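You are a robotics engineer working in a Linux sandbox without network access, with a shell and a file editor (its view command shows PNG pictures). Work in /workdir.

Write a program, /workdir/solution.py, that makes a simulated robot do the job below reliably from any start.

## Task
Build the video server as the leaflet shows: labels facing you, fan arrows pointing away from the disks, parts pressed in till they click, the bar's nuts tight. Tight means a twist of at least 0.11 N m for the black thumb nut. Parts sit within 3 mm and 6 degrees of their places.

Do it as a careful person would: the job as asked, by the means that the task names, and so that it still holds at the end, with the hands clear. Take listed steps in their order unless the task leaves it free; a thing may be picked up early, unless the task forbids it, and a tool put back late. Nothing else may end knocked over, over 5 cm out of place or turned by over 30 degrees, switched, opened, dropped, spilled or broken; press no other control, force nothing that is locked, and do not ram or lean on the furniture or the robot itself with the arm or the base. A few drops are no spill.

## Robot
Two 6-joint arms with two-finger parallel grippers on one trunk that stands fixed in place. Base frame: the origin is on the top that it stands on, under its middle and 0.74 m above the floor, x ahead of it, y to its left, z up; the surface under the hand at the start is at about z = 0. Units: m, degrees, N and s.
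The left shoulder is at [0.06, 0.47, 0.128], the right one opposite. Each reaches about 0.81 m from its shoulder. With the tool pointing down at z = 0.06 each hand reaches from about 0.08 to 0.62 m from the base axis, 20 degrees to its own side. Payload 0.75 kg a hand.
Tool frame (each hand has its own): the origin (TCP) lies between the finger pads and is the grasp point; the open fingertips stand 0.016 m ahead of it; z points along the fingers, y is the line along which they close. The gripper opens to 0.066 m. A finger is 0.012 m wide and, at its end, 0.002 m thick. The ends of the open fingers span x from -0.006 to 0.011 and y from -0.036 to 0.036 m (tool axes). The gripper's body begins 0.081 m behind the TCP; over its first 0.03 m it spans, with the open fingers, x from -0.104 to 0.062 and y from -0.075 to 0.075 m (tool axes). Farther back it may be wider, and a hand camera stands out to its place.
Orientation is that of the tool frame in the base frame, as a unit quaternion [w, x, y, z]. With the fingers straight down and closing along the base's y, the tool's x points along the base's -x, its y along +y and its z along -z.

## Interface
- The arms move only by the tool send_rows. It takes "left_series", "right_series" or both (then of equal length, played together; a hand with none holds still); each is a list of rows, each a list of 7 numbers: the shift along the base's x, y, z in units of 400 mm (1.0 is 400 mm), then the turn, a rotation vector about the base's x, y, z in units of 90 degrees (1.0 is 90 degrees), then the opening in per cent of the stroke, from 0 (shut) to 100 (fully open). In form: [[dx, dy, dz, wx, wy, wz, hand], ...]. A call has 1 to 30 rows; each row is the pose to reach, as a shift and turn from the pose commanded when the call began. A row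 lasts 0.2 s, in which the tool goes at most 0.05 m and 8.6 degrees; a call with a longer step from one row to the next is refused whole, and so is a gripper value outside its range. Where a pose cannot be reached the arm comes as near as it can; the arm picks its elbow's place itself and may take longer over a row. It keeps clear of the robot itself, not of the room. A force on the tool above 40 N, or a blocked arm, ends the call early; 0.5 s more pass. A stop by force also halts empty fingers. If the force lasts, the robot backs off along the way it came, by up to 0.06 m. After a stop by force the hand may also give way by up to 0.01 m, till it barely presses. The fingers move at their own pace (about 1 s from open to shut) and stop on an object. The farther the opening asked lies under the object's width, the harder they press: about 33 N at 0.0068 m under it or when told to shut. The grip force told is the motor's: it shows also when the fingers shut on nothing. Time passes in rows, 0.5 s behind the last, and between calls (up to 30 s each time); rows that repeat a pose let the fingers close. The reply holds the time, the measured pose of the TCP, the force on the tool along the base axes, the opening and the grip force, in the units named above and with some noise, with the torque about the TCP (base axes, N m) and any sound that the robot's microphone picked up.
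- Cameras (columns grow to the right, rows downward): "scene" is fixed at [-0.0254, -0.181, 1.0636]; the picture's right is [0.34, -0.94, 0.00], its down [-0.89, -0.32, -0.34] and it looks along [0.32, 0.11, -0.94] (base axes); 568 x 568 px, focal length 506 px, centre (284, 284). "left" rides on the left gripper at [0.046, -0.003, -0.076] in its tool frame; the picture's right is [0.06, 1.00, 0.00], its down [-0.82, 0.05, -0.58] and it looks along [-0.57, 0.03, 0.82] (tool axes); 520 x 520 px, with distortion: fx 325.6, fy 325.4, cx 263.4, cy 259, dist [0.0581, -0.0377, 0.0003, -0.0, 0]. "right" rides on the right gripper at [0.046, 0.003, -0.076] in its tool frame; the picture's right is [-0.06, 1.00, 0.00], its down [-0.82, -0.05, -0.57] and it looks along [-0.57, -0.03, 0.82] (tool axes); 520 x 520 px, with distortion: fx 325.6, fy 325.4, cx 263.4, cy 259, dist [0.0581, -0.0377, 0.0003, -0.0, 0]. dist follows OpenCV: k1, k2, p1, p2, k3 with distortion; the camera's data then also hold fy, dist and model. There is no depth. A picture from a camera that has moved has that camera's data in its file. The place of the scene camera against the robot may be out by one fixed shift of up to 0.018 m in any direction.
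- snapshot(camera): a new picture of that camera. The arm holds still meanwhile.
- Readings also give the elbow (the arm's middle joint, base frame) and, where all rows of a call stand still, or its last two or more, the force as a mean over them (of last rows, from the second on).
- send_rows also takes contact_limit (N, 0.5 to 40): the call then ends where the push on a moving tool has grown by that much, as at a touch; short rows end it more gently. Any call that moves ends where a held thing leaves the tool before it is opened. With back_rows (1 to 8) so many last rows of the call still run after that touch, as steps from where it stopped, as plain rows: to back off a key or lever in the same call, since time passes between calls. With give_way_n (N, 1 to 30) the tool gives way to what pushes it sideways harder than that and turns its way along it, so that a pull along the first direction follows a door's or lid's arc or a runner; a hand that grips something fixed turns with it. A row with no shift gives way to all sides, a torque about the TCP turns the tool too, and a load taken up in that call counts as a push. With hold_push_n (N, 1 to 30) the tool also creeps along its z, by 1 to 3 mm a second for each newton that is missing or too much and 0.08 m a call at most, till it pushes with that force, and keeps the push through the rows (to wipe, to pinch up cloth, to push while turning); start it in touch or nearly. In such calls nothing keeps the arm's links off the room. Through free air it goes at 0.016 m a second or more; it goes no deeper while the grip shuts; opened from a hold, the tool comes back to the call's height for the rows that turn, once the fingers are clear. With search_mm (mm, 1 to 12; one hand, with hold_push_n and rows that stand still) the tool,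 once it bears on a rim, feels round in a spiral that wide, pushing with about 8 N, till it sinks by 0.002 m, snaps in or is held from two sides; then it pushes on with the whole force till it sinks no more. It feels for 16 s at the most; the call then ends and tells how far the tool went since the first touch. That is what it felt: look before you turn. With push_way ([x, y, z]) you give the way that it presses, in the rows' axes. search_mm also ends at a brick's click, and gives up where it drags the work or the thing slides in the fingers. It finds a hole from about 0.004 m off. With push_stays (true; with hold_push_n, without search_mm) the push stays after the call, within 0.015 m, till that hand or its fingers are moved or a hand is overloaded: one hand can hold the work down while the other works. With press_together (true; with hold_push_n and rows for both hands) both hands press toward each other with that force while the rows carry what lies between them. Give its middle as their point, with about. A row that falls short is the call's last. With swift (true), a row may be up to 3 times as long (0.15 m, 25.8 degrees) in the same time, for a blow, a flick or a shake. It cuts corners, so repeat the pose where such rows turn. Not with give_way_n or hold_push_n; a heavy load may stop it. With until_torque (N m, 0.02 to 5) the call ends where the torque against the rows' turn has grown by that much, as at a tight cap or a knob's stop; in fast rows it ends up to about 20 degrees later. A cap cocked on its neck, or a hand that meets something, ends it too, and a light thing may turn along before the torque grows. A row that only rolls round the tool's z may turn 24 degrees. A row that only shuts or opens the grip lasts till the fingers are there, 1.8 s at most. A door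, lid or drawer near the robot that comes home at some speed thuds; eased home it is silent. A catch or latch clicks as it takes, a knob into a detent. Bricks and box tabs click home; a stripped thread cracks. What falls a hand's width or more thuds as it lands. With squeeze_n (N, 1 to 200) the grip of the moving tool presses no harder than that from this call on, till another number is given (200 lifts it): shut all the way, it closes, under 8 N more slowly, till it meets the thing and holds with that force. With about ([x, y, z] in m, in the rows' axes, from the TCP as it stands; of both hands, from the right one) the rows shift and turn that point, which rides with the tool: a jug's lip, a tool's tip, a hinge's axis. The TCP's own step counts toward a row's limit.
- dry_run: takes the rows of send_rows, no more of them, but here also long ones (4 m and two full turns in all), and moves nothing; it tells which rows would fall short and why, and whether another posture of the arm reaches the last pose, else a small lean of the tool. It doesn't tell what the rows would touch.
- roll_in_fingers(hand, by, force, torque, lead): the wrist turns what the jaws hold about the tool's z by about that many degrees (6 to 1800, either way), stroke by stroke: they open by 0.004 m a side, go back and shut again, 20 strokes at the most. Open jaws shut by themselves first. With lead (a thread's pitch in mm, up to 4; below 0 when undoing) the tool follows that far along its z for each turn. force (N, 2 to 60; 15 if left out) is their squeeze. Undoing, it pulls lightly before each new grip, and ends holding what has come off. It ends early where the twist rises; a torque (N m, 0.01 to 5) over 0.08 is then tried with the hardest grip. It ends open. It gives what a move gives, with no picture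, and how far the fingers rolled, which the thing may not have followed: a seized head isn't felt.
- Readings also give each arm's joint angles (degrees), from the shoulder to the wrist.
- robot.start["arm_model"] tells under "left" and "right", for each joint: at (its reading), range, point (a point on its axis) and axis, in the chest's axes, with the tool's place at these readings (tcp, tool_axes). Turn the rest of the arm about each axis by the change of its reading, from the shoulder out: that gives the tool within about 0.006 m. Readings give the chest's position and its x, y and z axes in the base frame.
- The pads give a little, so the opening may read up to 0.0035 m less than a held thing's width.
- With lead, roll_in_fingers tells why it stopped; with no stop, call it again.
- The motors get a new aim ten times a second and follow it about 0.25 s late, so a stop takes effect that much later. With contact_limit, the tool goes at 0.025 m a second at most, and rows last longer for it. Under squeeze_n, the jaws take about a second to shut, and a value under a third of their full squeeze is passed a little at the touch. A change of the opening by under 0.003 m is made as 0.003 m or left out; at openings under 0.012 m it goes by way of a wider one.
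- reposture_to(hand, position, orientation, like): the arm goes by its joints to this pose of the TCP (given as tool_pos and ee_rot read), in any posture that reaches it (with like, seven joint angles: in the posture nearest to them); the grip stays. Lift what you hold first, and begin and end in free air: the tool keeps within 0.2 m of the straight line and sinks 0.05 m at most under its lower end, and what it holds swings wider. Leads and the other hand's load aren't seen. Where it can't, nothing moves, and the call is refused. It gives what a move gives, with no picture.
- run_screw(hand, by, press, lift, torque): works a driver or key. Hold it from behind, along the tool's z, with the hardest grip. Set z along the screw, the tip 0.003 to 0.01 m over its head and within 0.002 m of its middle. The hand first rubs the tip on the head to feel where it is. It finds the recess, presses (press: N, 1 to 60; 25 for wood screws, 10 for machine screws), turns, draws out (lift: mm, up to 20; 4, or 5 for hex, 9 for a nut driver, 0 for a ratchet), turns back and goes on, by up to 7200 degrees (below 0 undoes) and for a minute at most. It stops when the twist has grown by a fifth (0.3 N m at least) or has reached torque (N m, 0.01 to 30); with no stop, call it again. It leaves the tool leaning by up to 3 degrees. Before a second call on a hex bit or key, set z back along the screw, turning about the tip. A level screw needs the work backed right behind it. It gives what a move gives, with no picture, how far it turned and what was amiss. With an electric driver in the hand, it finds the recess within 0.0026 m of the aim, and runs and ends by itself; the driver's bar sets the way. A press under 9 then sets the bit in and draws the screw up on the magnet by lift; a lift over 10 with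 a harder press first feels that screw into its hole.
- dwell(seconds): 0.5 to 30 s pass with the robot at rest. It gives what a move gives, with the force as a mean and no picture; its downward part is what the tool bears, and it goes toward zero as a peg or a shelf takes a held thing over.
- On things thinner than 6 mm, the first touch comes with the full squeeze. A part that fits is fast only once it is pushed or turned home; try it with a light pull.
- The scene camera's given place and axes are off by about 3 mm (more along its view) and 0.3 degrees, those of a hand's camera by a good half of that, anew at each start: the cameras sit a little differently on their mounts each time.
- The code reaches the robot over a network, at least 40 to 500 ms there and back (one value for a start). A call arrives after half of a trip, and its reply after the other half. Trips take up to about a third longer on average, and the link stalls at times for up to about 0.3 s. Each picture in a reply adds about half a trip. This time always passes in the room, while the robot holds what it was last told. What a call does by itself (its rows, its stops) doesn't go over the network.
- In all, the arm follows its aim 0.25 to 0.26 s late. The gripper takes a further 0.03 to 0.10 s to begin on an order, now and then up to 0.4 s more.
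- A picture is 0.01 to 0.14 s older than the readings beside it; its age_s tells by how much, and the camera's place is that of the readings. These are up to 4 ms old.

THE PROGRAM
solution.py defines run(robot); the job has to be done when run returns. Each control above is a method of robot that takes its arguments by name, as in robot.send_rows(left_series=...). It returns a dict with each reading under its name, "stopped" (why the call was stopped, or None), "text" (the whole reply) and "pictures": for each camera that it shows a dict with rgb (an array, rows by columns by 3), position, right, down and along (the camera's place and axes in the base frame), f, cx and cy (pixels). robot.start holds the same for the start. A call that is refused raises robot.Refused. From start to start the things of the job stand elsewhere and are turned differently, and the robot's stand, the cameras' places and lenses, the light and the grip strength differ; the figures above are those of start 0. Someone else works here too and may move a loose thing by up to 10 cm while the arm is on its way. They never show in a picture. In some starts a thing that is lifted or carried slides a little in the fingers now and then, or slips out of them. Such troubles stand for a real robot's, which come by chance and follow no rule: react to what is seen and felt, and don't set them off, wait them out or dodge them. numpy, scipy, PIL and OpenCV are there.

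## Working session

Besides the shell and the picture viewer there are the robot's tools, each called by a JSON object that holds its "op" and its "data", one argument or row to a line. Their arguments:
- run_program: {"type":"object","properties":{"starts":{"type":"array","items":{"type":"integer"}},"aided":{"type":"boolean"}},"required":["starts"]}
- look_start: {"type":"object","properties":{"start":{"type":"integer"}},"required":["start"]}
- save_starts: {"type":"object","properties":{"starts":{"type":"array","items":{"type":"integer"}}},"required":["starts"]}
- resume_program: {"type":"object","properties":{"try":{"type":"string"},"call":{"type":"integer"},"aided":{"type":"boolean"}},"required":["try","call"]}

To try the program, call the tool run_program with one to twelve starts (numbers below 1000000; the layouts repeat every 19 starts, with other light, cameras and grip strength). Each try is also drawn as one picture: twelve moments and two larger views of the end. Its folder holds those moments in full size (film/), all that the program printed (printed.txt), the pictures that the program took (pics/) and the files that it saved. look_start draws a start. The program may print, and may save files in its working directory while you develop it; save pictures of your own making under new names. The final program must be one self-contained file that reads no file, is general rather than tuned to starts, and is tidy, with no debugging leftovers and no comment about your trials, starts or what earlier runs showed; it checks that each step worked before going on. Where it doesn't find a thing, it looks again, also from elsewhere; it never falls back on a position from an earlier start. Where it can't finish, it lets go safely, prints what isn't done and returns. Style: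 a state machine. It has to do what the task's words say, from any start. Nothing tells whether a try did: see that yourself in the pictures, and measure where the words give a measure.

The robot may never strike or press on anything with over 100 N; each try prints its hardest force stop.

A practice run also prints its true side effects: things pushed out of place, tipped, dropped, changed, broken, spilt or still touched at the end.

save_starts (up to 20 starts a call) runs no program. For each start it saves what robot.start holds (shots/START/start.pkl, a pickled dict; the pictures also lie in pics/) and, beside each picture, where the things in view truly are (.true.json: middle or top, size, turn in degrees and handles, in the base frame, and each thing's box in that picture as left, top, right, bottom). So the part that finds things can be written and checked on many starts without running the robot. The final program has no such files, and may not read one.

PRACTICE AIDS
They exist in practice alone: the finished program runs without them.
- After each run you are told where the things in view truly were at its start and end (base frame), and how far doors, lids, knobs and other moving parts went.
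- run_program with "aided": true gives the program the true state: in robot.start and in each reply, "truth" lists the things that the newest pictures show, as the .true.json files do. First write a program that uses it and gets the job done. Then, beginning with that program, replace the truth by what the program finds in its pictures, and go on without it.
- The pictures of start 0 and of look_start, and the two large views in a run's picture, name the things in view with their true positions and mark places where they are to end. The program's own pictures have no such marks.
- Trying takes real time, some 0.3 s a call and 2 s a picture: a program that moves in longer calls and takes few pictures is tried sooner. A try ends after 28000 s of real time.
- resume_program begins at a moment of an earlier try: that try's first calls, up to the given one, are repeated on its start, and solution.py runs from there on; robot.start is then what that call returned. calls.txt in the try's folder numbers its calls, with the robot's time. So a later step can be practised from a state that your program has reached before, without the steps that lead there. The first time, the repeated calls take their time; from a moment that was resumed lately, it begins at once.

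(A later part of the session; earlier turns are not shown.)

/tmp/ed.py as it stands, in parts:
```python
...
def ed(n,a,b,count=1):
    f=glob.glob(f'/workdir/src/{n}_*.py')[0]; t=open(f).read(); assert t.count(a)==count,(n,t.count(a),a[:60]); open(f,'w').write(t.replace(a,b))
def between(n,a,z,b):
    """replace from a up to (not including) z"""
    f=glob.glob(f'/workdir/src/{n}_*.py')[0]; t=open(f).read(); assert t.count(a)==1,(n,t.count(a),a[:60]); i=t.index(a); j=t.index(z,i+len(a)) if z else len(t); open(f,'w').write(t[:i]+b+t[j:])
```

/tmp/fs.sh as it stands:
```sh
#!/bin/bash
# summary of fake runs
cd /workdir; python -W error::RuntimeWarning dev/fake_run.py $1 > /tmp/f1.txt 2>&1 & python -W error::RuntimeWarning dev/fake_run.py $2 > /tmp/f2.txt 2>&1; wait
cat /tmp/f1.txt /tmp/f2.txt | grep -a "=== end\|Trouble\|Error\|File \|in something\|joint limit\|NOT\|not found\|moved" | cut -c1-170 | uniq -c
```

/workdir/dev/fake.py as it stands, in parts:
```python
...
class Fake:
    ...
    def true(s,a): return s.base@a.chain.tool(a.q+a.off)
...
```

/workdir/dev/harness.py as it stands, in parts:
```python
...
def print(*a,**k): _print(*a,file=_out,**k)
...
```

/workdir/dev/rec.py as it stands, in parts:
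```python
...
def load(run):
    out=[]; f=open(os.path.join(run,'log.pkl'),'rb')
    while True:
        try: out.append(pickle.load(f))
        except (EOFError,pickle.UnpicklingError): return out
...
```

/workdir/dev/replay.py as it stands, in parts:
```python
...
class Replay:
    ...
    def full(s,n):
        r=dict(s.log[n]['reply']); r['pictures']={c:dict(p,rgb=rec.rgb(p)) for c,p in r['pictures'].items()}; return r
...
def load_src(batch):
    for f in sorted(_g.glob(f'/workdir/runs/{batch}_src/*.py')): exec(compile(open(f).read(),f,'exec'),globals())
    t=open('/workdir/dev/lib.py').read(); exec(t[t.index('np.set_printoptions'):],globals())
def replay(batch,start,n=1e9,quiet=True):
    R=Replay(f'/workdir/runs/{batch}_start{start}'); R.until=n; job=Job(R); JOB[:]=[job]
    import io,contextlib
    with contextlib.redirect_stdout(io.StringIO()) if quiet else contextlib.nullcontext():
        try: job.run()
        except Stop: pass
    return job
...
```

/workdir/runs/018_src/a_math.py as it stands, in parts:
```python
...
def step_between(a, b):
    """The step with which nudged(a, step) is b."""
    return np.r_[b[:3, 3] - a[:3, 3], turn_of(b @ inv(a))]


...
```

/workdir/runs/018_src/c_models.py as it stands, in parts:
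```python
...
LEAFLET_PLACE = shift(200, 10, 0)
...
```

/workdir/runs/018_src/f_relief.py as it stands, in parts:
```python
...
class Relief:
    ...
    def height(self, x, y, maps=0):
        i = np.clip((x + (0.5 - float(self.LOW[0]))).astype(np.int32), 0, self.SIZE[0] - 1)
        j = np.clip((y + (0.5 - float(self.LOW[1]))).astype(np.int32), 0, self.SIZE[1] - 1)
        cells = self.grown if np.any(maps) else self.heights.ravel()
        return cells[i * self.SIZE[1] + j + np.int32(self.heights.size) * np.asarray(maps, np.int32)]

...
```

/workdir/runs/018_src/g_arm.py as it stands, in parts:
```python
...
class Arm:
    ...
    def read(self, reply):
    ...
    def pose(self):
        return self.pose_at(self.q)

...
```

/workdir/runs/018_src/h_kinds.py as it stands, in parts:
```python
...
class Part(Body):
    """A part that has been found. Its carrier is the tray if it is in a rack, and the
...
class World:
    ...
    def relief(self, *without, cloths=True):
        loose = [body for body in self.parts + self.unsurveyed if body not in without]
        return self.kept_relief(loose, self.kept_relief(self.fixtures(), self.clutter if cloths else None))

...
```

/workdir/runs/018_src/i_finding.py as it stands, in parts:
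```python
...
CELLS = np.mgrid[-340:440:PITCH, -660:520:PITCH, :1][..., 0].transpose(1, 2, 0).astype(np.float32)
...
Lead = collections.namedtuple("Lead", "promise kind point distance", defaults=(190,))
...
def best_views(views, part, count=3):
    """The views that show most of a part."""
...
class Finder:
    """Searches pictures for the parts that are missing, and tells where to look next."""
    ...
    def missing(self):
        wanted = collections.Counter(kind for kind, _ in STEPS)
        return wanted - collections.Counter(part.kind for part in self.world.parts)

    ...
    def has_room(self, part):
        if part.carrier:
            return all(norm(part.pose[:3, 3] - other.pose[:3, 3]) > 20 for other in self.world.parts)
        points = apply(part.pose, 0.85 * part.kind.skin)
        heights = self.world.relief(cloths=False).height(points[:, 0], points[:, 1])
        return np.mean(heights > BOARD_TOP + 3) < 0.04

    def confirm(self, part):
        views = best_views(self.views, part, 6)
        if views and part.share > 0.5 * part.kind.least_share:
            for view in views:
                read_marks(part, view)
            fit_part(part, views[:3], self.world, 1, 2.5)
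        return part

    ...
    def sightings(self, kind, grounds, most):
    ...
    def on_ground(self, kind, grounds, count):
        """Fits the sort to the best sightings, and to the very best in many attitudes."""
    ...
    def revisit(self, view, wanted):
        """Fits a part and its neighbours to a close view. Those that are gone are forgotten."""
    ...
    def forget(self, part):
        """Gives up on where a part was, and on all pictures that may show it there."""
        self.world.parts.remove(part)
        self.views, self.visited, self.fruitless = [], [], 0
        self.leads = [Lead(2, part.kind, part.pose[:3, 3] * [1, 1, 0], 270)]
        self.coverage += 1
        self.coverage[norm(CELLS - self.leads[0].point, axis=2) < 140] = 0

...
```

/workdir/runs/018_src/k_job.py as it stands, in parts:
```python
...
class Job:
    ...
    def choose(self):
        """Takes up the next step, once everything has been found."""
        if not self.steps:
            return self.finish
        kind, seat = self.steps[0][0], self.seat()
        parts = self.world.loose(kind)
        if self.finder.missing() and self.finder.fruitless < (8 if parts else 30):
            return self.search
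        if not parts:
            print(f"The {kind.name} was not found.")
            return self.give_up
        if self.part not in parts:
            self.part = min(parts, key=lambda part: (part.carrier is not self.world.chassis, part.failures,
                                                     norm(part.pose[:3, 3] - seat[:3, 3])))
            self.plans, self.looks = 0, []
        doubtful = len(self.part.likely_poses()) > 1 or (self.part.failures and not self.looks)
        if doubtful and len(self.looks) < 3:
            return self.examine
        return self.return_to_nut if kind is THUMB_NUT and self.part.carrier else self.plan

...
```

View /workdir/v/a.png

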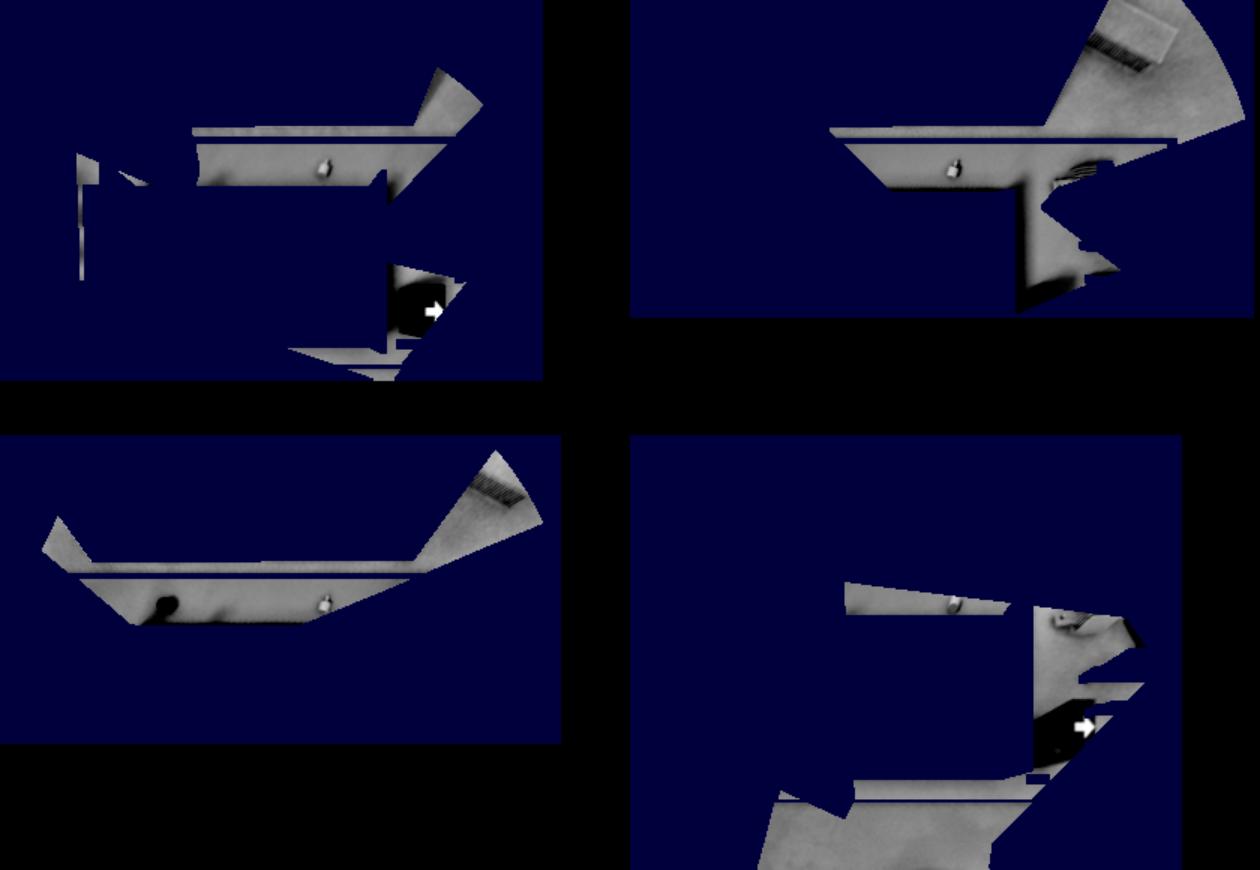

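```bash
cd /workdir; cat > /tmp/pin3.py <<'E'
import sys
exec(open('/workdir/dev/replay.py').read()); load_src('018')
start=int(sys.argv[1]); P=np.array(eval(sys.argv[2]),float)
_s=Finder.sightings
def s2(self,kind,grounds,most):
    r=_s(self,kind,grounds,most)
    if kind is PUSH_PIN:
        for score,view,poses in sorted(r,key=lambda s:-s[0]): print('%.2f'%score,poses[0][:3,3].round(),len(poses),sum(self.has_room(Part(kind,p)) for p in poses))
        print('leaflet',step_between(LEAFLET_PLACE,self.world.leaflet.pose)); print(self.world.relief(cloths=False).height(np.arange(100,200,5.),np.full(20,P[1])))
    return r
Finder.sightings=s2
_f=fit_part
def fit_part(part,views,world,*d):
    r=_f(part,views,world,*d)
    if part.kind is PUSH_PIN and norm(part.pose[:3,3]-P)<20: print('   fit',part.pose[:3,3].round(1),part.pose[:3,2].round(2),'%.2f'%r,len(views))
    return r
replay('018',start,38,quiet=False)
E
python /tmp/pin3.py 34 "(136,-109,15)"; python /tmp/pin3.py 32 "(132,-92,15)"; grep -n "LEAFLET\|UNSURVEYED\|WALLS" src/c_models.py
```

```text
0.64 [ 185. -451.    7.] 25 25
0.63 [ 187. -454.    7.] 25 25
0.53 [ 193. -459.    7.] 25 25
0.50 [ 159. -178.   15.] 25 18
0.44 [-102. -375.   15.] 25 25
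0.41 [ 157. -258.   15.] 25 25
0.41 [ -99. -377.   15.] 25 25
0.39 [ 137. -108.   18.] 25 25
0.39 [  1. 219.  15.] 25 18
0.36 [368. 195.   7.] 25 25
0.33 [ -97. -378.    7.] 25 25
0.32 [ 135. -106.   15.] 25 25
0.28 [ 46. 219.  15.] 25 15
0.28 [ -3. 225.  18.] 25 21
0.24 [-76. 468.   7.] 25 25
0.23 [  7. 487.   7.] 25 25
0.23 [112. 353.  15.] 25 25
0.22 [  88. -205.   15.] 25 25
0.21 [  90. -202.   15.] 25 25
0.19 [ 160. -252.   15.] 25 25
0.15 [ 297. -275.    7.] 25 25
leaflet [ -3.92 -22.25   0.13  -0.12   0.89   0.13]
[16  8  8  8  8  8  8  8  8  8  8  8  8  8  8  0  0  0  0  0]
0.59 [ 370. -196.    7.] 18 18
0.56 [  -7. -383.    7.] 25 25
0.55 [ -15. -380.    7.] 25 25
0.43 [ 159. -263.   15.] 25 25
0.42 [128. -99.  15.] 25 25
0.42 [  29. -373.   18.] 25 23
0.40 [145. -94.  15.] 25 25
0.39 [ 369. -197.    7.] 25 24
0.37 [ 136. -237.   15.] 25 22
0.37 [  -5. -210.   15.] 25 25
0.37 [ -4. 228.  15.] 25 25
0.35 [365. 208.   7.] 25 25
0.35 [  15. -370.   15.] 25 25
0.34 [ 65. 361.  15.] 25 25
0.33 [ -7. 226.  15.] 25 25
0.27 [ 22. 365.  15.] 25 24
0.27 [  23. -372.   15.] 25 25
0.26 [  9. 489.   7.] 25 25
0.26 [ 115. -212.   15.] 25 23
0.24 [  15. -365.   15.] 25 25
0.21 [138. -83.  15.] 25 25
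leaflet [-8.07 -8.3   0.1  -0.01 -0.11  0.2 ]
[16  8  8  8  8  8  8  8  8  8  8  8  8  8  8  0  0  0  0  5]
138:LEAFLET = Shape([prism([(0, 0), (144, 263), (147, 261), (4, 0)], (-212, 212), (175, 165, 150), axis=1)], 3.0,
140:LEAFLET_PLACE = shift(200, 10, 0)
141:UNSURVEYED = Shape([], plain=[box((-480, 540), (-720, 720), (0, 95), UNKNOWN),
143:WALLS = Shape([], plain=[box((0, 160), (-100, 1400), (0, 500), UNKNOWN), box((-900, 0), (-160, 0), (0, 500), UNKNOWN)])
144:WALLS_PLACE = shift(385, -585, 0)
```

```bash
cd /workdir; cat /tmp/ed.py; python - <<'E'
exec(open('/tmp/ed.py').read())
between('i','    def on_ground(self','    def revisit(','''    def on_ground(self, kind, grounds, count):
        """Fits the sort to the best sightings, and to the very best in many attitudes. The others are leads."""
        most, sure, parts = 4 + int(len(grounds) * count / 3), [], []
        doubts = [1.3] if kind is HEAT_SINK else [2 + kind.size.max() / 25, 12][:1 + (kind is CASE_FAN)]

        def is_new(pose):
            return all(norm(pose[:3, 3] - other.pose[:3, 3]) > 0.7 * kind.size.max() for other in sure)

        for score, view, poses in sorted(self.sightings(kind, grounds, most + 6), key=lambda sighting: -sighting[0]):
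            guesses = [guess for guess in (Part(kind, pose) for pose in poses) if self.has_room(guess)]
            if not guesses or not is_new(poses[0]):
                continue
            self.leads.append(Lead(1.3 * score, kind, poses[0][:3, 3]))
            if len(parts) < most and len(sure) < count and score > 0.2:
                guesses = guesses[:18 if len(parts) - len(sure) < 2 else 4]
                shown = best_views(self.views, guesses[0], 2) or [view]
                for guess in guesses:
                    if fit_part(guess, shown, self.world, *doubts) > kind.least_share + 0.1:
                        break
                parts.append(self.confirm(max(guesses, key=lambda guess: guess.share)))
                if parts[-1].share > kind.least_share + 0.03 and is_new(parts[-1].pose):
                    sure.append(parts[-1])
        return parts

''')
between('i','    def forget(self','        if leads and len(self.visited)','''    def forget(self, part):
        """Gives up on where a part was, and on all pictures that may show it there."""
        self.world.parts.remove(part)
        self.views, self.visited, self.fruitless = [], [], 0
        self.leads.append(Lead(2, part.kind, part.pose[:3, 3] * [1, 1, 0], 270))
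        self.coverage += 1
        self.coverage[norm(CELLS - self.leads[-1].point, axis=2) < 140] = 0

    def next_place(self, arms):
        """The best lead that has not been followed up, in turns with what has been seen least. When
        that leads nowhere, everything is looked over anew."""
        if self.fruitless % 30 == 12:
            self.coverage[:] = 0
        known = [part.pose[:3, 3] for part in self.world.parts]
        leads = [lead for lead in self.leads if lead.kind in self.missing() and lead.promise > 0.45
                 and all(norm((lead.point - point)[:2]) > 20 for point in known)
                 and all(norm(np.r_[lead.point[:2], lead.distance] - place) > 25 for place in self.visited)]
''')
E
sed -n '/def next_place/,$p' src/i_finding.py
```

```text
import glob
def ed(n,a,b,count=1):
    f=glob.glob(f'/workdir/src/{n}_*.py')[0]; t=open(f).read(); assert t.count(a)==count,(n,t.count(a),a[:60]); open(f,'w').write(t.replace(a,b))
def between(n,a,z,b):
    """replace from a up to (not including) z"""
    f=glob.glob(f'/workdir/src/{n}_*.py')[0]; t=open(f).read(); assert t.count(a)==1,(n,t.count(a),a[:60]); i=t.index(a); j=t.index(z,i+len(a)) if z else len(t); open(f,'w').write(t[:i]+b+t[j:])
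    def next_place(self, arms):
        """The best lead that has not been followed up, in turns with what has been seen least. When
        that leads nowhere, everything is looked over anew."""
        if self.fruitless % 30 == 12:
            self.coverage[:] = 0
        known = [part.pose[:3, 3] for part in self.world.parts]
        leads = [lead for lead in self.leads if lead.kind in self.missing() and lead.promise > 0.45
                 and all(norm((lead.point - point)[:2]) > 20 for point in known)
                 and all(norm(np.r_[lead.point[:2], lead.distance] - place) > 25 for place in self.visited)]
        if leads and len(self.visited) % 3 < 2:
            _, _, point, distance = max(leads, key=lambda lead: lead.promise)
        else:
            reach = np.min([norm((CELLS - apply(arm.calibration.base, arm.chain.shoulder))[..., :2], axis=2)
                            for arm in arms], 0)
            ahead = apply(inv(self.world.stand.pose), CELLS)
            free = self.world.relief().height(CELLS[..., 0], CELLS[..., 1]) <= BOARD_TOP
            unseen = np.exp(-self.coverage) * free * (reach < 640) * (ahead[..., 0] > 20) * (np.abs(ahead[..., 1]) < 540)
            point = CELLS.reshape(-1, 3)[cv2.GaussianBlur(unseen.astype(np.float32), (0, 0), 14).argmax()]
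            self.coverage[norm(CELLS - point, axis=2) < 50] += 1
            distance = 190
        self.visited.append(np.r_[point[:2], distance])
        return point, distance
```

```bash
cd /workdir; python - <<'E'
exec(open('/tmp/ed.py').read())
ed('i','self.fruitless % 30 == 12','self.fruitless % 36 == 12')
ed('i','len(self.visited) % 3 < 2:','len(self.visited) % 3 < 1 + (self.fruitless < 12):')
ed('k','(8 if parts else 30)','(8 if parts else 84)')
E
cat dev/rec.py; cat dev/lib.py | head -20; cat dev/devjob.py; cat > dev/t_find.py <<'E'
exec(open('/workdir/dev/t_job.py').read())
TRUE=[]
class Done(BaseException): pass
def note(r):
    for t in r.get('truth') or []:
        if isinstance(t,dict): TRUE.append(t)
_l=Arm.listen
def _l2(self,r): note(r); return _l(self,r)
Arm.listen=_l2
_ch=Job.choose
def _ch2(self):
    if self.finder.missing() and self.finder.fruitless<60: return self.search
    pickle.dump(TRUE,open('true.pkl','wb')); pickle.dump([(p.kind.name,p.pose,p.share) for p in self.world.parts],open('found.pkl','wb'))
    _print('looks',len(self.finder.visited),'missing',[k.name for k in self.finder.missing()])
_ch2.__name__='choose'; Job.choose=_ch2
E
echo "exec(open('/workdir/dev/t_find.py').read())" > solution.py; cp -r src runs/019_src; /tmp/fs.sh "0" "3" 2>&1 | tail -5
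```

```text
import pickle,time,cv2,os,numpy as np
class Rec:
    """Wraps the robot and logs every call."""
    def __init__(s,robot):
        s.r=robot; s.Refused=robot.Refused; s.start=robot.start; s.n=0; s.note=None
        s.f=open('log.pkl','wb'); s.save('start',{},robot.start,0)
    def save(s,name,k,r,dt):
        d=dict(r); d['pictures']={c:{a:b for a,b in p.items() if a!='rgb'} for c,p in r.get('pictures',{}).items()}
        for c,p in r.get('pictures',{}).items(): d['pictures'][c]['png']=cv2.imencode('.png',p['rgb'])[1]
        pickle.dump(dict(n=s.n,name=name,args=k,reply=d,dt=dt,note=s.note),s.f); s.f.flush()
    def __getattr__(s,name):
        def call(**k):
            t=time.time(); r=getattr(s.r,name)(**k)
            if name!='dry_run': s.n+=1
            s.save(name,k,r,time.time()-t); return r
        return call
def load(run):
    out=[]; f=open(os.path.join(run,'log.pkl'),'rb')
    while True:
        try: out.append(pickle.load(f))
        except (EOFError,pickle.UnpicklingError): return out
def rgb(p): return cv2.imdecode(p['png'],1)
import glob as _g
for _f in sorted(_g.glob('/workdir/src/*.py')): exec(compile(open(_f).read(),_f,'exec'))
np.set_printoptions(suppress=True,precision=2,linewidth=170)
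def render(view,scene,step=1):
    u,v=np.meshgrid(np.arange(0,view.size[0],step),np.arange(0,view.size[1],step))
    d,h,c=view.cast(scene,view.slopes(np.stack([u,v],-1).reshape(-1,2)))
    return np.nan_to_num(c.reshape(u.shape+(3,)),nan=60).clip(0,255).astype(np.uint8)
def overlay(view,scene,bodies=None,scale=2,crop=None,gamma=0.6,label=None):
    im=cv2.resize(view.rgb,None,fx=scale,fy=scale,interpolation=cv2.INTER_CUBIC); im=np.ascontiguousarray((255*(im/255.)**gamma).astype(np.uint8)[...,::-1])
    e=Edges(view,scene,scene if bodies is None else bodies,np.zeros(3),most=4000)
    if e.count:
        l=e.likeness_at(np.zeros((1,6)))[:,0]
        for p,a in zip(view.project(e.points),l): cv2.circle(im,tuple((((p+.5)*scale-.5)*8).astype(int)),7,(0,255,255) if a>0.55 else (0,0,255),-1,cv2.LINE_AA,3)
    if crop is not None:
        c,h=crop; c=view.project(np.array(c,float)); im=cv2.getRectSubPix(im,(int(2*h*scale),)*2,tuple(((c+.5)*scale-.5).tolist()))
    im=np.ascontiguousarray(im[::-1,::-1])
    if label: cv2.putText(im,str(label),(2,14),0,.5,(255,0,255))
    return im
def sheet(ims,cols,path='/workdir/v/a.png'):
    ims=list(ims)
"""Logging round the Job."""
import resource
def instrument(job_class,clock,pictures=True):
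    STATES='survey choose search examine plan approach grasp carry set_down insert press screw return_to_nut regrip release check recover give_up finish'.split()
    def wrap_state(name):
        f=getattr(job_class,name)
        def g(self):
            c=time.process_time()
            try: return f(self)
            finally:
                a=self.arm; p=self.part; txt=''
                if name in('survey','search'): txt='missing '+str({k.name:n for k,n in self.finder.missing().items()})+(' at %s'%self.finder.visited[-1][:2] if self.finder.visited else '')
                if name=='survey': txt+='\n'+'\n'.join('      %s %s up %s share %.2f ev %s'%(q.kind.name,q.pose[:3,3].round(1),q.pose[2,:3].round(2),q.share,q.evidence.round()) for q in self.world.parts)
                if name in('examine','approach') and p: txt='%s %s up %s share %.2f ev %s'%(p.kind.name,p.pose[:3,3].round(1),p.pose[2,:3].round(2),p.share,p.evidence.round())
                T=self.transfer
                if name=='plan' and T: q=T.arm.joints(np.array([T.start@T.grip,T.target@T.grip])); txt='%s %s w%.0f ->%s %s cost %.1f tilt %.0f/%.0f q %s'%(p.kind.name,T.arm.side,T.width,T.role,T.target[:3,3].round(),T.cost,*(deg(np.arccos(-(P@T.grip)[2,2]*.999999)) for P in (T.start,T.target)),q.round().astype(int).tolist())
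                if name=='grasp': txt='width %.1f'%a.width+(' miss %s'%step_between(p.pose@T.grip,a.pose).round(1))
                if name=='carry' and a.load: txt='share %.2f in hand %s ev %s'%(p.share,step_between(inv(T.grip),p.in_hand).round(1),p.evidence.round())
                if name in('insert','lower','press','set_down') and a.load: txt='height %.1f miss %s clicked %s F %s'%(self.height(),step_between(self.tool_at(self.height()),a.pose).round(1),a.clicked,a.reply.get(a.side+'_ft_force'))
                if name=='screw': txt='twist %.0f firm %d width %.1f'%(a.twist,self.firm,a.width)
                if name=='regrip': txt='miss %s width %.1f'%(step_between(self.nut_grip()[0],a.pose).round(1),a.width)
                if name!='choose': print('%4d %6.1f cpu %4.1f %s %-8s %s'%(getattr(self.robot,'n',0),clock(self),time.process_time()-c,a.side[0],name,txt))
        g.__name__=name; setattr(job_class,name,g)
    for n in STATES: wrap_state(n)
    track=Arm.track
    def tracked(self,view,carrier):
        P=carrier.pose; track(self,view,carrier); s=step_between(P,carrier.pose)
        if norm(s)>1e-3: print('      moved','chassis' if carrier is self.world.chassis else 'tray',s[[0,1,5]].round(1))
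    Arm.track=tracked
def rss(): return resource.getrusage(resource.RUSAGE_SELF).ru_maxrss/1024
      1 === end 0 sim 895 cpu 18 rss 363 done 16 setbacks 0
      1 === end 3 sim 919 cpu 19 rss 364 done 16 setbacks 0
```

{"op": "run_program", "data": {
  "starts": [49,50,51,52,53,54,55,56],
  "aided": true
}}

```text
start 49: the program ran to its end; ended at 66 s after 43 calls; force stops 0; side effects: none; picture: runs/019_start49/film.png
truly, at the start (base frame, m): disk clamp bar middle [0.294, 0.185, 0.02], turned -90.0 degrees; heat sink middle [0.414, -0.225, 0.022], turned -90.0 degrees; red disk drive middle [0.279, 0.285, 0.046], turned -90.0 degrees; yellow disk drive middle [0.368, 0.285, 0.046], turned -90.0 degrees; green disk drive middle [0.234, 0.285, 0.046], turned -90.0 degrees; blue disk drive middle [0.324, 0.285, 0.046], turned -90.0 degrees; case fan middle [0.538, -0.38, 0.013], turned 40.0 degrees; black thumb nut middle [0.414, 0.146, 0.014], turned 93.0 degrees; case fan middle [0.369, -0.476, 0.013], turned 8.0 degrees; push pin middle [0.173, -0.375, 0.015], turned -14.0 degrees; memory module middle [0.23, -0.325, 0.023], turned -90.0 degrees; memory module middle [0.272, -0.325, 0.023], turned -90.0 degrees; camera power card middle [0.317, -0.33, 0.034], turned -90.0 degrees; power module middle [0.076, -0.313, 0.013], turned 143.0 degrees; video server chassis middle [0.284, -0.017, 0.058], turned -90.0 degrees; video server kit board middle [0.304, -0.02, 0.017], turned -90.0 degrees
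truly, at the end (base frame, m): heat sink middle [0.414, -0.225, 0.022], turned -90.0 degrees; red disk drive middle [0.279, 0.285, 0.046], turned -90.0 degrees; yellow disk drive middle [0.368, 0.285, 0.046], turned -90.0 degrees; green disk drive middle [0.234, 0.285, 0.046], turned -90.0 degrees; blue disk drive middle [0.324, 0.285, 0.046], turned -90.0 degrees; black thumb nut middle [0.185, 0.329, 0.014], turned -177.0 degrees; case fan middle [0.538, -0.38, 0.013], turned 40.0 degrees; case fan middle [0.369, -0.476, 0.013], turned 8.0 degrees; push pin middle [0.173, -0.375, 0.015], turned -14.0 degrees; memory module middle [0.23, -0.325, 0.023], turned -90.0 degrees; memory module middle [0.272, -0.325, 0.023], turned -90.0 degrees; camera power card middle [0.317, -0.33, 0.034], turned -90.0 degrees; power module middle [0.076, -0.313, 0.013], turned 143.0 degrees; yellow cloth middle [0.288, 0.447, 0.019], its own corners [[0.176, 0.462, 0.005], [0.217, 0.435, 0.001], [0.35, 0.388, 0.001], [0.343, 0.546, 0.002]], 23% lying open; green cloth middle [0.453, 0.445, 0.018], its own corners [[0.503, 0.54, 0.001], [0.489, 0.413, 0.002], [0.508, 0.344, 0.001], [0.382, 0.503, 0.001]], 29% lying open; video server kit board middle [0.304, -0.02, 0.017], turned -90.0 degrees
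looks 2 missing []
left 16 setbacks 0 cpu 11 rss 202

start 50: the program ran to its end; ended at 97 s after 46 calls; force stops 0; side effects: none; picture: runs/019_start50/film.png
truly, at the start (base frame, m): disk clamp bar middle [0.345, 0.185, 0.02], turned -90.0 degrees; heat sink middle [0.465, -0.225, 0.022], turned -90.0 degrees; red disk drive middle [0.33, 0.285, 0.046], turned -90.0 degrees; yellow disk drive middle [0.42, 0.285, 0.046], turned -90.0 degrees; green disk drive middle [0.285, 0.285, 0.046], turned -90.0 degrees; blue disk drive middle [0.375, 0.285, 0.046], turned -90.0 degrees; case fan middle [0.604, -0.353, 0.013], turned 122.0 degrees; black thumb nut middle [0.134, 0.185, 0.006], turned -161.0 degrees; case fan middle [0.32, -0.482, 0.013], turned 37.0 degrees; memory module middle [0.28, -0.325, 0.023], turned -90.0 degrees; memory module middle [0.322, -0.325, 0.023], turned -90.0 degrees; camera power card middle [0.367, -0.33, 0.034], turned -90.0 degrees; power module middle [0.417, -0.33, 0.031], turned -90.0 degrees; video server chassis middle [0.335, -0.017, 0.058], turned -90.0 degrees; video server kit board middle [0.355, -0.02, 0.017], turned -90.0 degrees; video server leaflet middle [0.626, -0.031, 0.133], turned -92.0 degrees
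truly, at the end (base frame, m): disk clamp bar middle [0.345, 0.185, 0.02], turned -90.0 degrees; heat sink middle [0.465, -0.225, 0.022], turned -90.0 degrees; red disk drive middle [0.33, 0.285, 0.046], turned -90.0 degrees; yellow disk drive middle [0.42, 0.285, 0.046], turned -90.0 degrees; green disk drive middle [0.285, 0.285, 0.046], turned -90.0 degrees; blue disk drive middle [0.375, 0.285, 0.046], turned -90.0 degrees; black thumb nut middle [0.459, 0.294, 0.014], turned 65.0 degrees; case fan middle [0.604, -0.353, 0.013], turned 122.0 degrees; push pin middle [0.502, -0.425, 0.007], turned 172.0 degrees; black thumb nut middle [0.134, 0.185, 0.006], turned -161.0 degrees; case fan middle [0.32, -0.482, 0.013], turned 37.0 degrees; push pin middle [0.395, -0.474, 0.007], turned 72.0 degrees; memory module middle [0.28, -0.325, 0.023], turned -90.0 degrees; memory module middle [0.322, -0.325, 0.023], turned -90.0 degrees; camera power card middle [0.367, -0.33, 0.034], turned -90.0 degrees; power module middle [0.417, -0.33, 0.031], turned -90.0 degrees
looks 4 missing []
left 16 setbacks 0 cpu 15 rss 206

start 51: the program ran to its end; ended at 248 s after 117 calls; force stops 0; side effects: none; picture: runs/019_start51/film.png
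truly, at the start (base frame, m): disk clamp bar middle [0.295, 0.235, 0.02], turned -90.0 degrees; heat sink middle [0.397, -0.235, 0.022], turned 96.0 degrees; red disk drive middle [0.28, 0.335, 0.046], turned -90.0 degrees; yellow disk drive middle [0.37, 0.335, 0.046], turned -90.0 degrees; green disk drive middle [0.235, 0.335, 0.046], turned -90.0 degrees; blue disk drive middle [0.325, 0.335, 0.046], turned -90.0 degrees; black thumb nut middle [0.414, 0.144, 0.014], turned 75.0 degrees; case fan middle [0.23, -0.175, 0.038], turned -90.0 degrees; push pin middle [0.417, -0.062, 0.015], turned 71.0 degrees; black thumb nut middle [0.412, 0.326, 0.014], turned -41.0 degrees; case fan middle [0.384, -0.326, 0.021], turned -119.0 degrees; push pin middle [0.268, -0.345, 0.015], turned -135.0 degrees; memory module middle [0.23, -0.275, 0.023], turned -90.0 degrees; power module middle [0.583, -0.281, 0.013], turned -118.0 degrees; video server chassis middle [0.285, 0.033, 0.058], turned -90.0 degrees; video server kit board middle [0.305, 0.03, 0.017], turned -90.0 degrees
truly, at the end (base frame, m): disk clamp bar middle [0.295, 0.235, 0.02], turned -90.0 degrees; heat sink middle [0.397, -0.235, 0.022], turned 96.0 degrees; red disk drive middle [0.28, 0.335, 0.046], turned -90.0 degrees; yellow disk drive middle [0.37, 0.335, 0.046], turned -90.0 degrees; green disk drive middle [0.235, 0.335, 0.046], turned -90.0 degrees; blue disk drive middle [0.325, 0.335, 0.046], turned -90.0 degrees; black thumb nut middle [0.414, 0.144, 0.014], turned 75.0 degrees; case fan middle [0.23, -0.175, 0.038], turned -90.0 degrees; push pin middle [0.417, -0.062, 0.015], turned 71.0 degrees; case fan middle [0.384, -0.326, 0.021], turned -119.0 degrees; push pin middle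 [0.268, -0.345, 0.015], turned -135.0 degrees; memory module middle [0.23, -0.275, 0.023], turned -90.0 degrees; memory module middle [0.272, -0.275, 0.023], turned -90.0 degrees; camera power card middle [0.317, -0.28, 0.034], turned -90.0 degrees; power module middle [0.583, -0.281, 0.013], turned -118.0 degrees; yellow cloth middle [0.288, 0.497, 0.019], its own corners [[0.176, 0.512, 0.005], [0.217, 0.485, 0.001], [0.35, 0.438, 0.001], [0.343, 0.596, 0.002]], 23% lying open
looks 32 missing []
left 16 setbacks 0 cpu 34 rss 217

start 52: the program ran to its end; ended at 48 s after 38 calls; force stops 0; side effects: none; picture: runs/019_start52/film.png
truly, at the start (base frame, m): disk clamp bar middle [0.295, 0.185, 0.02], turned -90.0 degrees; heat sink middle [0.415, -0.225, 0.022], turned -90.0 degrees; red disk drive middle [0.28, 0.285, 0.046], turned -90.0 degrees; yellow disk drive middle [0.37, 0.285, 0.046], turned -90.0 degrees; green disk drive middle [0.235, 0.285, 0.046], turned -90.0 degrees; blue disk drive middle [0.325, 0.285, 0.046], turned -90.0 degrees; black thumb nut middle [0.447, 0.175, 0.014], turned -144.0 degrees; case fan middle [0.23, -0.225, 0.038], turned -90.0 degrees; push pin middle [0.413, -0.065, 0.015], turned -69.0 degrees; black thumb nut middle [0.448, 0.039, 0.014], turned 130.0 degrees; case fan middle [0.32, -0.225, 0.038], turned -90.0 degrees; push pin middle [0.566, -0.279, 0.007], turned -74.0 degrees; memory module middle [0.23, -0.325, 0.023], turned -90.0 degrees; memory module middle [0.272, -0.325, 0.023], turned -90.0 degrees; camera power card middle [0.317, -0.33, 0.034], turned -90.0 degrees; power module middle [0.372, -0.417, 0.019], turned 93.0 degrees
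truly, at the end (base frame, m): disk clamp bar middle [0.295, 0.185, 0.02], turned -90.0 degrees; heat sink middle [0.415, -0.225, 0.022], turned -90.0 degrees; red disk drive middle [0.28, 0.285, 0.046], turned -90.0 degrees; yellow disk drive middle [0.37, 0.285, 0.046], turned -90.0 degrees; green disk drive middle [0.235, 0.285, 0.046], turned -90.0 degrees; blue disk drive middle [0.325, 0.285, 0.046], turned -90.0 degrees; black thumb nut middle [0.447, 0.175, 0.014], turned -144.0 degrees; case fan middle [0.23, -0.225, 0.038], turned -90.0 degrees; push pin middle [0.413, -0.065, 0.015], turned -69.0 degrees; black thumb nut middle [0.448, 0.039, 0.014], turned 130.0 degrees; case fan middle [0.32, -0.225, 0.038], turned -90.0 degrees; push pin middle [0.566, -0.279, 0.007], turned -74.0 degrees; memory module middle [0.23, -0.325, 0.023], turned -90.0 degrees; memory module middle [0.272, -0.325, 0.023], turned -90.0 degrees; camera power card middle [0.317, -0.33, 0.034], turned -90.0 degrees; power module middle [0.372, -0.417, 0.019], turned 93.0 degrees
looks 0 missing []
left 16 setbacks 0 cpu 13 rss 200

start 53: the program ran to its end; ended at 57 s after 38 calls; force stops 0; side effects: none; picture: runs/019_start53/film.png
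truly, at the start (base frame, m): disk clamp bar middle [0.295, 0.235, 0.02], turned -90.0 degrees; heat sink middle [0.415, -0.175, 0.023], turned -90.0 degrees; red disk drive middle [0.28, 0.335, 0.047], turned -90.0 degrees; yellow disk drive middle [0.37, 0.335, 0.047], turned -90.0 degrees; green disk drive middle [0.235, 0.335, 0.047], turned -90.0 degrees; blue disk drive middle [0.325, 0.335, 0.047], turned -90.0 degrees; black thumb nut middle [0.577, 0.309, 0.006], turned 98.0 degrees; case fan middle [0.459, -0.407, 0.013], turned 59.0 degrees; push pin middle [0.185, -0.339, 0.015], turned 53.0 degrees; black thumb nut middle [0.425, 0.016, 0.015], turned -112.0 degrees; case fan middle [0.32, -0.175, 0.039], turned -90.0 degrees; push pin middle [0.421, -0.079, 0.015], turned 50.0 degrees; memory module middle [0.23, -0.275, 0.023], turned -90.0 degrees; memory module middle [0.272, -0.275, 0.023], turned -90.0 degrees; camera power card middle [0.317, -0.28, 0.035], turned -90.0 degrees; power module middle [0.54, -0.281, 0.013], turned -79.0 degrees
truly, at the end (base frame, m): disk clamp bar middle [0.295, 0.235, 0.02], turned -90.0 degrees; heat sink middle [0.415, -0.175, 0.023], turned -90.0 degrees; red disk drive middle [0.28, 0.335, 0.047], turned -90.0 degrees; yellow disk drive middle [0.37, 0.335, 0.047], turned -90.0 degrees; green disk drive middle [0.235, 0.335, 0.047], turned -90.0 degrees; blue disk drive middle [0.325, 0.335, 0.047], turned -90.0 degrees; case fan middle [0.459, -0.407, 0.013], turned 59.0 degrees; push pin middle [0.185, -0.339, 0.015], turned 53.0 degrees; black thumb nut middle [0.425, 0.016, 0.015], turned -112.0 degrees; case fan middle [0.32, -0.175, 0.039], turned -90.0 degrees; push pin middle [0.421, -0.079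, 0.015], turned 50.0 degrees; memory module middle [0.23, -0.275, 0.023], turned -90.0 degrees; memory module middle [0.272, -0.275, 0.023], turned -90.0 degrees; camera power card middle [0.317, -0.28, 0.035], turned -90.0 degrees; power module middle [0.54, -0.281, 0.013], turned -79.0 degrees; yellow cloth middle [0.288, 0.497, 0.019], its own corners [[0.176, 0.512, 0.005], [0.217, 0.485, 0.001], [0.35, 0.438, 0.001], [0.343, 0.596, 0.002]], 23% lying open
looks 0 missing []
left 16 setbacks 0 cpu 10 rss 204

start 54: the program ran to its end; ended at 157 s after 89 calls; force stops 0; side effects: none; picture: runs/019_start54/film.png
truly, at the start (base frame, m): disk clamp bar middle [0.295, 0.185, 0.02], turned -90.0 degrees; heat sink middle [0.435, -0.245, 0.022], turned 105.0 degrees; red disk drive middle [0.28, 0.285, 0.046], turned -90.0 degrees; yellow disk drive middle [0.37, 0.285, 0.046], turned -90.0 degrees; green disk drive middle [0.235, 0.285, 0.046], turned -90.0 degrees; blue disk drive middle [0.325, 0.285, 0.046], turned -90.0 degrees; black thumb nut middle [0.195, 0.34, 0.014], turned 123.0 degrees; case fan middle [0.385, -0.484, 0.013], turned -103.0 degrees; push pin middle [0.446, -0.089, 0.015], turned -76.0 degrees; black thumb nut middle [0.497, 0.228, 0.006], turned 162.0 degrees; case fan middle [0.32, -0.225, 0.038], turned -90.0 degrees; memory module middle [0.272, -0.325, 0.023], turned -90.0 degrees; camera power card middle [0.317, -0.33, 0.034], turned -90.0 degrees; power module middle [0.538, -0.327, 0.013], turned -118.0 degrees; video server chassis middle [0.285, -0.017, 0.058], turned -90.0 degrees; video server kit board middle [0.305, -0.02, 0.017], turned -90.0 degrees
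truly, at the end (base frame, m): disk clamp bar middle [0.295, 0.185, 0.02], turned -90.0 degrees; heat sink middle [0.435, -0.245, 0.022], turned 105.0 degrees; red disk drive middle [0.28, 0.285, 0.046], turned -90.0 degrees; yellow disk drive middle [0.37, 0.285, 0.046], turned -90.0 degrees; green disk drive middle [0.235, 0.285, 0.046], turned -90.0 degrees; blue disk drive middle [0.325, 0.285, 0.046], turned -90.0 degrees; black thumb nut middle [0.195, 0.34, 0.014], turned 123.0 degrees; case fan middle [0.385, -0.484, 0.013], turned -103.0 degrees; push pin middle [0.446, -0.089, 0.015], turned -76.0 degrees; black thumb nut middle [0.497, 0.228, 0.006], turned 162.0 degrees; case fan middle [0.32, -0.225, 0.038], turned -90.0 degrees; push pin middle [0.209, -0.352, 0.015], turned -24.0 degrees; memory module middle [0.23, -0.325, 0.023], turned -90.0 degrees; memory module middle [0.272, -0.325, 0.023], turned -90.0 degrees; camera power card middle [0.317, -0.33, 0.034], turned -90.0 degrees; power module middle [0.538, -0.327, 0.013], turned -118.0 degrees
looks 21 missing []
left 16 setbacks 0 cpu 30 rss 209

start 55: the program ran to its end; ended at 59 s after 38 calls; force stops 0; side effects: none; picture: runs/019_start55/film.png
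truly, at the start (base frame, m): disk clamp bar middle [0.295, 0.235, 0.02], turned -90.0 degrees; heat sink middle [0.414, -0.175, 0.022], turned -90.0 degrees; red disk drive middle [0.28, 0.335, 0.046], turned -90.0 degrees; yellow disk drive middle [0.369, 0.335, 0.046], turned -90.0 degrees; green disk drive middle [0.235, 0.335, 0.046], turned -90.0 degrees; blue disk drive middle [0.325, 0.335, 0.046], turned -90.0 degrees; black thumb nut middle [0.413, 0.196, 0.014], turned 43.0 degrees; case fan middle [0.23, -0.175, 0.038], turned -90.0 degrees; push pin middle [0.402, -0.439, 0.007], turned -141.0 degrees; black thumb nut middle [0.567, 0.276, 0.006], turned 58.0 degrees; case fan middle [0.509, -0.385, 0.013], turned -82.0 degrees; memory module middle [0.23, -0.275, 0.023], turned -90.0 degrees; memory module middle [0.272, -0.275, 0.023], turned -90.0 degrees; camera power card middle [0.317, -0.28, 0.034], turned -90.0 degrees; power module middle [0.523, -0.245, 0.013], turned 51.0 degrees; video server chassis middle [0.285, 0.033, 0.058], turned -90.0 degrees
truly, at the end (base frame, m): disk clamp bar middle [0.295, 0.235, 0.02], turned -90.0 degrees; heat sink middle [0.414, -0.175, 0.022], turned -90.0 degrees; red disk drive middle [0.28, 0.335, 0.046], turned -90.0 degrees; yellow disk drive middle [0.369, 0.335, 0.046], turned -90.0 degrees; green disk drive middle [0.235, 0.335, 0.046], turned -90.0 degrees; blue disk drive middle [0.325, 0.335, 0.046], turned -90.0 degrees; black thumb nut middle [0.413, 0.196, 0.014], turned 43.0 degrees; case fan middle [0.23, -0.175, 0.038], turned -90.0 degrees; push pin middle [0.402, -0.439, 0.007], turned -141.0 degrees; black thumb nut middle [0.567, 0.276, 0.006], turned 58.0 degrees; case fan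 middle [0.509, -0.385, 0.013], turned -82.0 degrees; push pin middle [0.333, -0.395, 0.007], turned -108.0 degrees; memory module middle [0.23, -0.275, 0.023], turned -90.0 degrees; memory module middle [0.272, -0.275, 0.023], turned -90.0 degrees; camera power card middle [0.317, -0.28, 0.034], turned -90.0 degrees; power module middle [0.523, -0.245, 0.013], turned 51.0 degrees
looks 0 missing []
left 16 setbacks 0 cpu 12 rss 203

start 56: the program ran to its end; ended at 47 s after 38 calls; force stops 0; side effects: none; picture: runs/019_start56/film.png
truly, at the start (base frame, m): disk clamp bar middle [0.295, 0.185, 0.02], turned -90.0 degrees; heat sink middle [0.415, -0.225, 0.022], turned -90.0 degrees; red disk drive middle [0.28, 0.285, 0.046], turned -90.0 degrees; yellow disk drive middle [0.37, 0.285, 0.046], turned -90.0 degrees; green disk drive middle [0.235, 0.285, 0.046], turned -90.0 degrees; blue disk drive middle [0.325, 0.285, 0.046], turned -90.0 degrees; black thumb nut middle [0.174, 0.312, 0.014], turned 133.0 degrees; case fan middle [0.344, -0.424, 0.017], turned -90.0 degrees; push pin middle [0.219, -0.415, 0.006], turned -59.0 degrees; black thumb nut middle [0.424, 0.152, 0.014], turned -179.0 degrees; case fan middle [0.446, -0.125, 0.021], turned -179.0 degrees; push pin middle [0.459, -0.43, 0.007], turned -104.0 degrees; memory module middle [0.23, -0.325, 0.023], turned -90.0 degrees; memory module middle [0.272, -0.325, 0.023], turned -90.0 degrees; camera power card middle [0.317, -0.33, 0.034], turned -90.0 degrees; power module middle [0.502, -0.343, 0.013], turned 119.0 degrees
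truly, at the end (base frame, m): disk clamp bar middle [0.295, 0.185, 0.02], turned -90.0 degrees; heat sink middle [0.415, -0.225, 0.022], turned -90.0 degrees; red disk drive middle [0.28, 0.285, 0.046], turned -90.0 degrees; yellow disk drive middle [0.37, 0.285, 0.046], turned -90.0 degrees; green disk drive middle [0.235, 0.285, 0.046], turned -90.0 degrees; blue disk drive middle [0.325, 0.285, 0.046], turned -90.0 degrees; black thumb nut middle [0.174, 0.312, 0.014], turned 133.0 degrees; case fan middle [0.344, -0.424, 0.017], turned -90.0 degrees; push pin middle [0.219, -0.415, 0.006], turned -59.0 degrees; black thumb nut middle [0.424, 0.152, 0.014], turned -179.0 degrees; case fan middle [0.446, -0.125, 0.021], turned -179.0 degrees; push pin middle [0.459, -0.43, 0.007], turned -104.0 degrees; memory module middle [0.23, -0.325, 0.023], turned -90.0 degrees; memory module middle [0.272, -0.325, 0.023], turned -90.0 degrees; camera power card middle [0.317, -0.33, 0.034], turned -90.0 degrees; power module middle [0.502, -0.343, 0.013], turned 119.0 degrees
looks 0 missing []
left 16 setbacks 0 cpu 9 rss 202
```

```bash
cd /workdir; cat > /tmp/cmp.py <<'E'
import pickle,sys,glob,numpy as np
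from numpy.linalg import norm
for d in sorted(glob.glob('/workdir/runs/%s_start*'%sys.argv[1])):
    try: T=pickle.load(open(d+'/true.pkl','rb')); F=pickle.load(open(d+'/found.pkl','rb'))
    except Exception as e: print(d,e); continue
    o=[np.array(t['centre'])*1e3 for t in T if t['name']=='disk clamp bar'][0]-[10,205,20]; o[2]=0
    out=[]
    for n,p,s in F:
        c=[np.array(t['centre'])*1e3-o for t in T if t['name'].replace('black ','').replace(' drive','')==n]
        b=min(c,key=lambda x:norm(x-p[:3,3]))
        if norm(b-p[:3,3])>2.5: out.append('%s %s true %s share %.2f'%(n,p[:3,3].round(),b.round(),s))
    print(d[-7:],len(F),out)
E
python /tmp/cmp.py 019; for s in 51 54; do grep "survey\|search\|pin\|nut" runs/019_start$s/out.txt | cut -c1-110 | sed 's/  */ /g' | sed 's/cpu [0-9.]* //; s/search missing//'; done
```

```text
start49 16 []
start50 16 []
start51 16 ['push pin [ -18. -376.    7.] true [ -17. -375.   15.] share 0.97']
start52 16 []
start53 16 []
start54 16 ['push pin [165. -65.   7.] true [161. -69.  15.] share 0.85']
start55 16 []
start56 16 []
 38 58.6 l survey missing {'push pin': 2}
 thumb nut [129.2 114.2 14.7] up [ 0. -0. 1.] share 0.79 ev [0.]
 thumb nut [127.1 296.2 15. ] up [-0. -0. 1.] share 0.76 ev [0.]
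 41 73.7 r  {'push pin': 2} at [ -15.33 -382.86]
 43 77.1 r  {'push pin': 2} at [ 25.78 -367.82]
 46 84.6 l  {'push pin': 2} at [312. 466.]
 49 92.3 r  {'push pin': 1} at [129.77 -86.25]
 52 101.6 l  {'push pin': 1} at [374.43 204.86]
 55 110.6 r  {'push pin': 1} at [-220. -334.]
 57 114.3 r  {'push pin': 1} at [ -43.29 -272. ]
 59 117.4 r  {'push pin': 1} at [ -12.12 -204.49]
 61 122.1 r  {'push pin': 1} at [ 328. -526.]
 63 125.7 r  {'push pin': 1} at [ 135.73 -289.79]
 66 132.1 l  {'push pin': 1} at [ 20.43 367.76]
 68 138.0 l  {'push pin': 1} at [-196. 10.]
 70 141.3 l  {'push pin': 1} at [-125.32 -18.15]
 72 145.4 l  {'push pin': 1} at [-125.55 87.77]
 75 152.4 r  {'push pin': 1} at [ -78. -544.]
 77 156.6 r  {'push pin': 1} at [ 64.89 -369.11]
 79 160.5 r  {'push pin': 1} at [ 224. -460.]
 81 163.7 r  {'push pin': 1} at [ -6. -466.]
 84 170.9 l  {'push pin': 1} at [-125.42 40.13]
 87 179.1 r  {'push pin': 1} at [-162. -280.]
 90 186.1 l  {'push pin': 1} at [288. 314.]
 92 189.4 l  {'push pin': 1} at [ 66.56 371.42]
 94 194.4 l  {'push pin': 1} at [-164. 250.]
 96 199.4 l  {'push pin': 1} at [142. 180.]
 98 202.2 l  {'push pin': 1} at [ 28.28 231.35]
 101 210.4 r  {'push pin': 1} at [ 134. -184.]
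 104 217.0 l  {'push pin': 1} at [-86. 384.]
 106 220.7 l  {'push pin': 1} at [ -1.25 230.56]
 108 226.0 l  {'push pin': 1} at [-236. 54.]
 111 234.3 r  {'push pin': 1} at [ 118. -538.]
 114 240.3 l  {'push pin': 1} at [-23.87 345.35]
 117 246.8 r  {} at [ -8. -342.]
 38 45.5 l survey missing {'push pin': 1}
 thumb nut [-90.4 360.2 14.3] up [ 0. -0. 1.] share 0.80 ev [0.]
 thumb nut [212.9 247.6 7. ] up [ 0. -0. 1.] share 0.79 ev [0.]
 push pin [ -76.6 -332.6 14.2] up [ 1. 0. -0.] share 0.74 ev [0.]
 40 63.1 l  {'push pin': 1} at [-73.39 373.31]
 43 69.6 r  {'push pin': 1} at [164.28 -69.31]
 46 76.4 l  {'push pin': 1} at [328. 518.]
 48 79.8 l  {'push pin': 1} at [ 41.65 230.76]
 50 82.8 l  {'push pin': 1} at [ 72.83 351.86]
 52 87.7 l  {'push pin': 1} at [-154. 80.]
 54 92.0 l  {'push pin': 1} at [ 51.96 373.01]
 56 96.5 l  {'push pin': 1} at [-125.89 -6.94]
 58 100.4 l  {'push pin': 1} at [-218. 206.]
 60 104.8 l  {'push pin': 1} at [156.52 334.54]
 62 106.4 l  {'push pin': 1} at [130.98 347.62]
 65 112.7 r  {'push pin': 1} at [-208. -306.]
 68 118.4 l  {'push pin': 1} at [161.33 242.76]
 71 124.6 r  {'push pin': 1} at [-148. -240.]
 74 130.3 l  {'push pin': 1} at [-162. 268.]
 76 133.8 l  {'push pin': 1} at [-40.3 235.21]
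 79 139.8 r  {'push pin': 1} at [ 288. -428.]
 81 142.7 r  {'push pin': 1} at [ -14. -426.]
 84 147.5 l  {'push pin': 1} at [-30.15 355.97]
 87 154.0 r  {'push pin': 1} at [-168. -20.]
 89 157.2 r  {} at [ 154. -116.]
```

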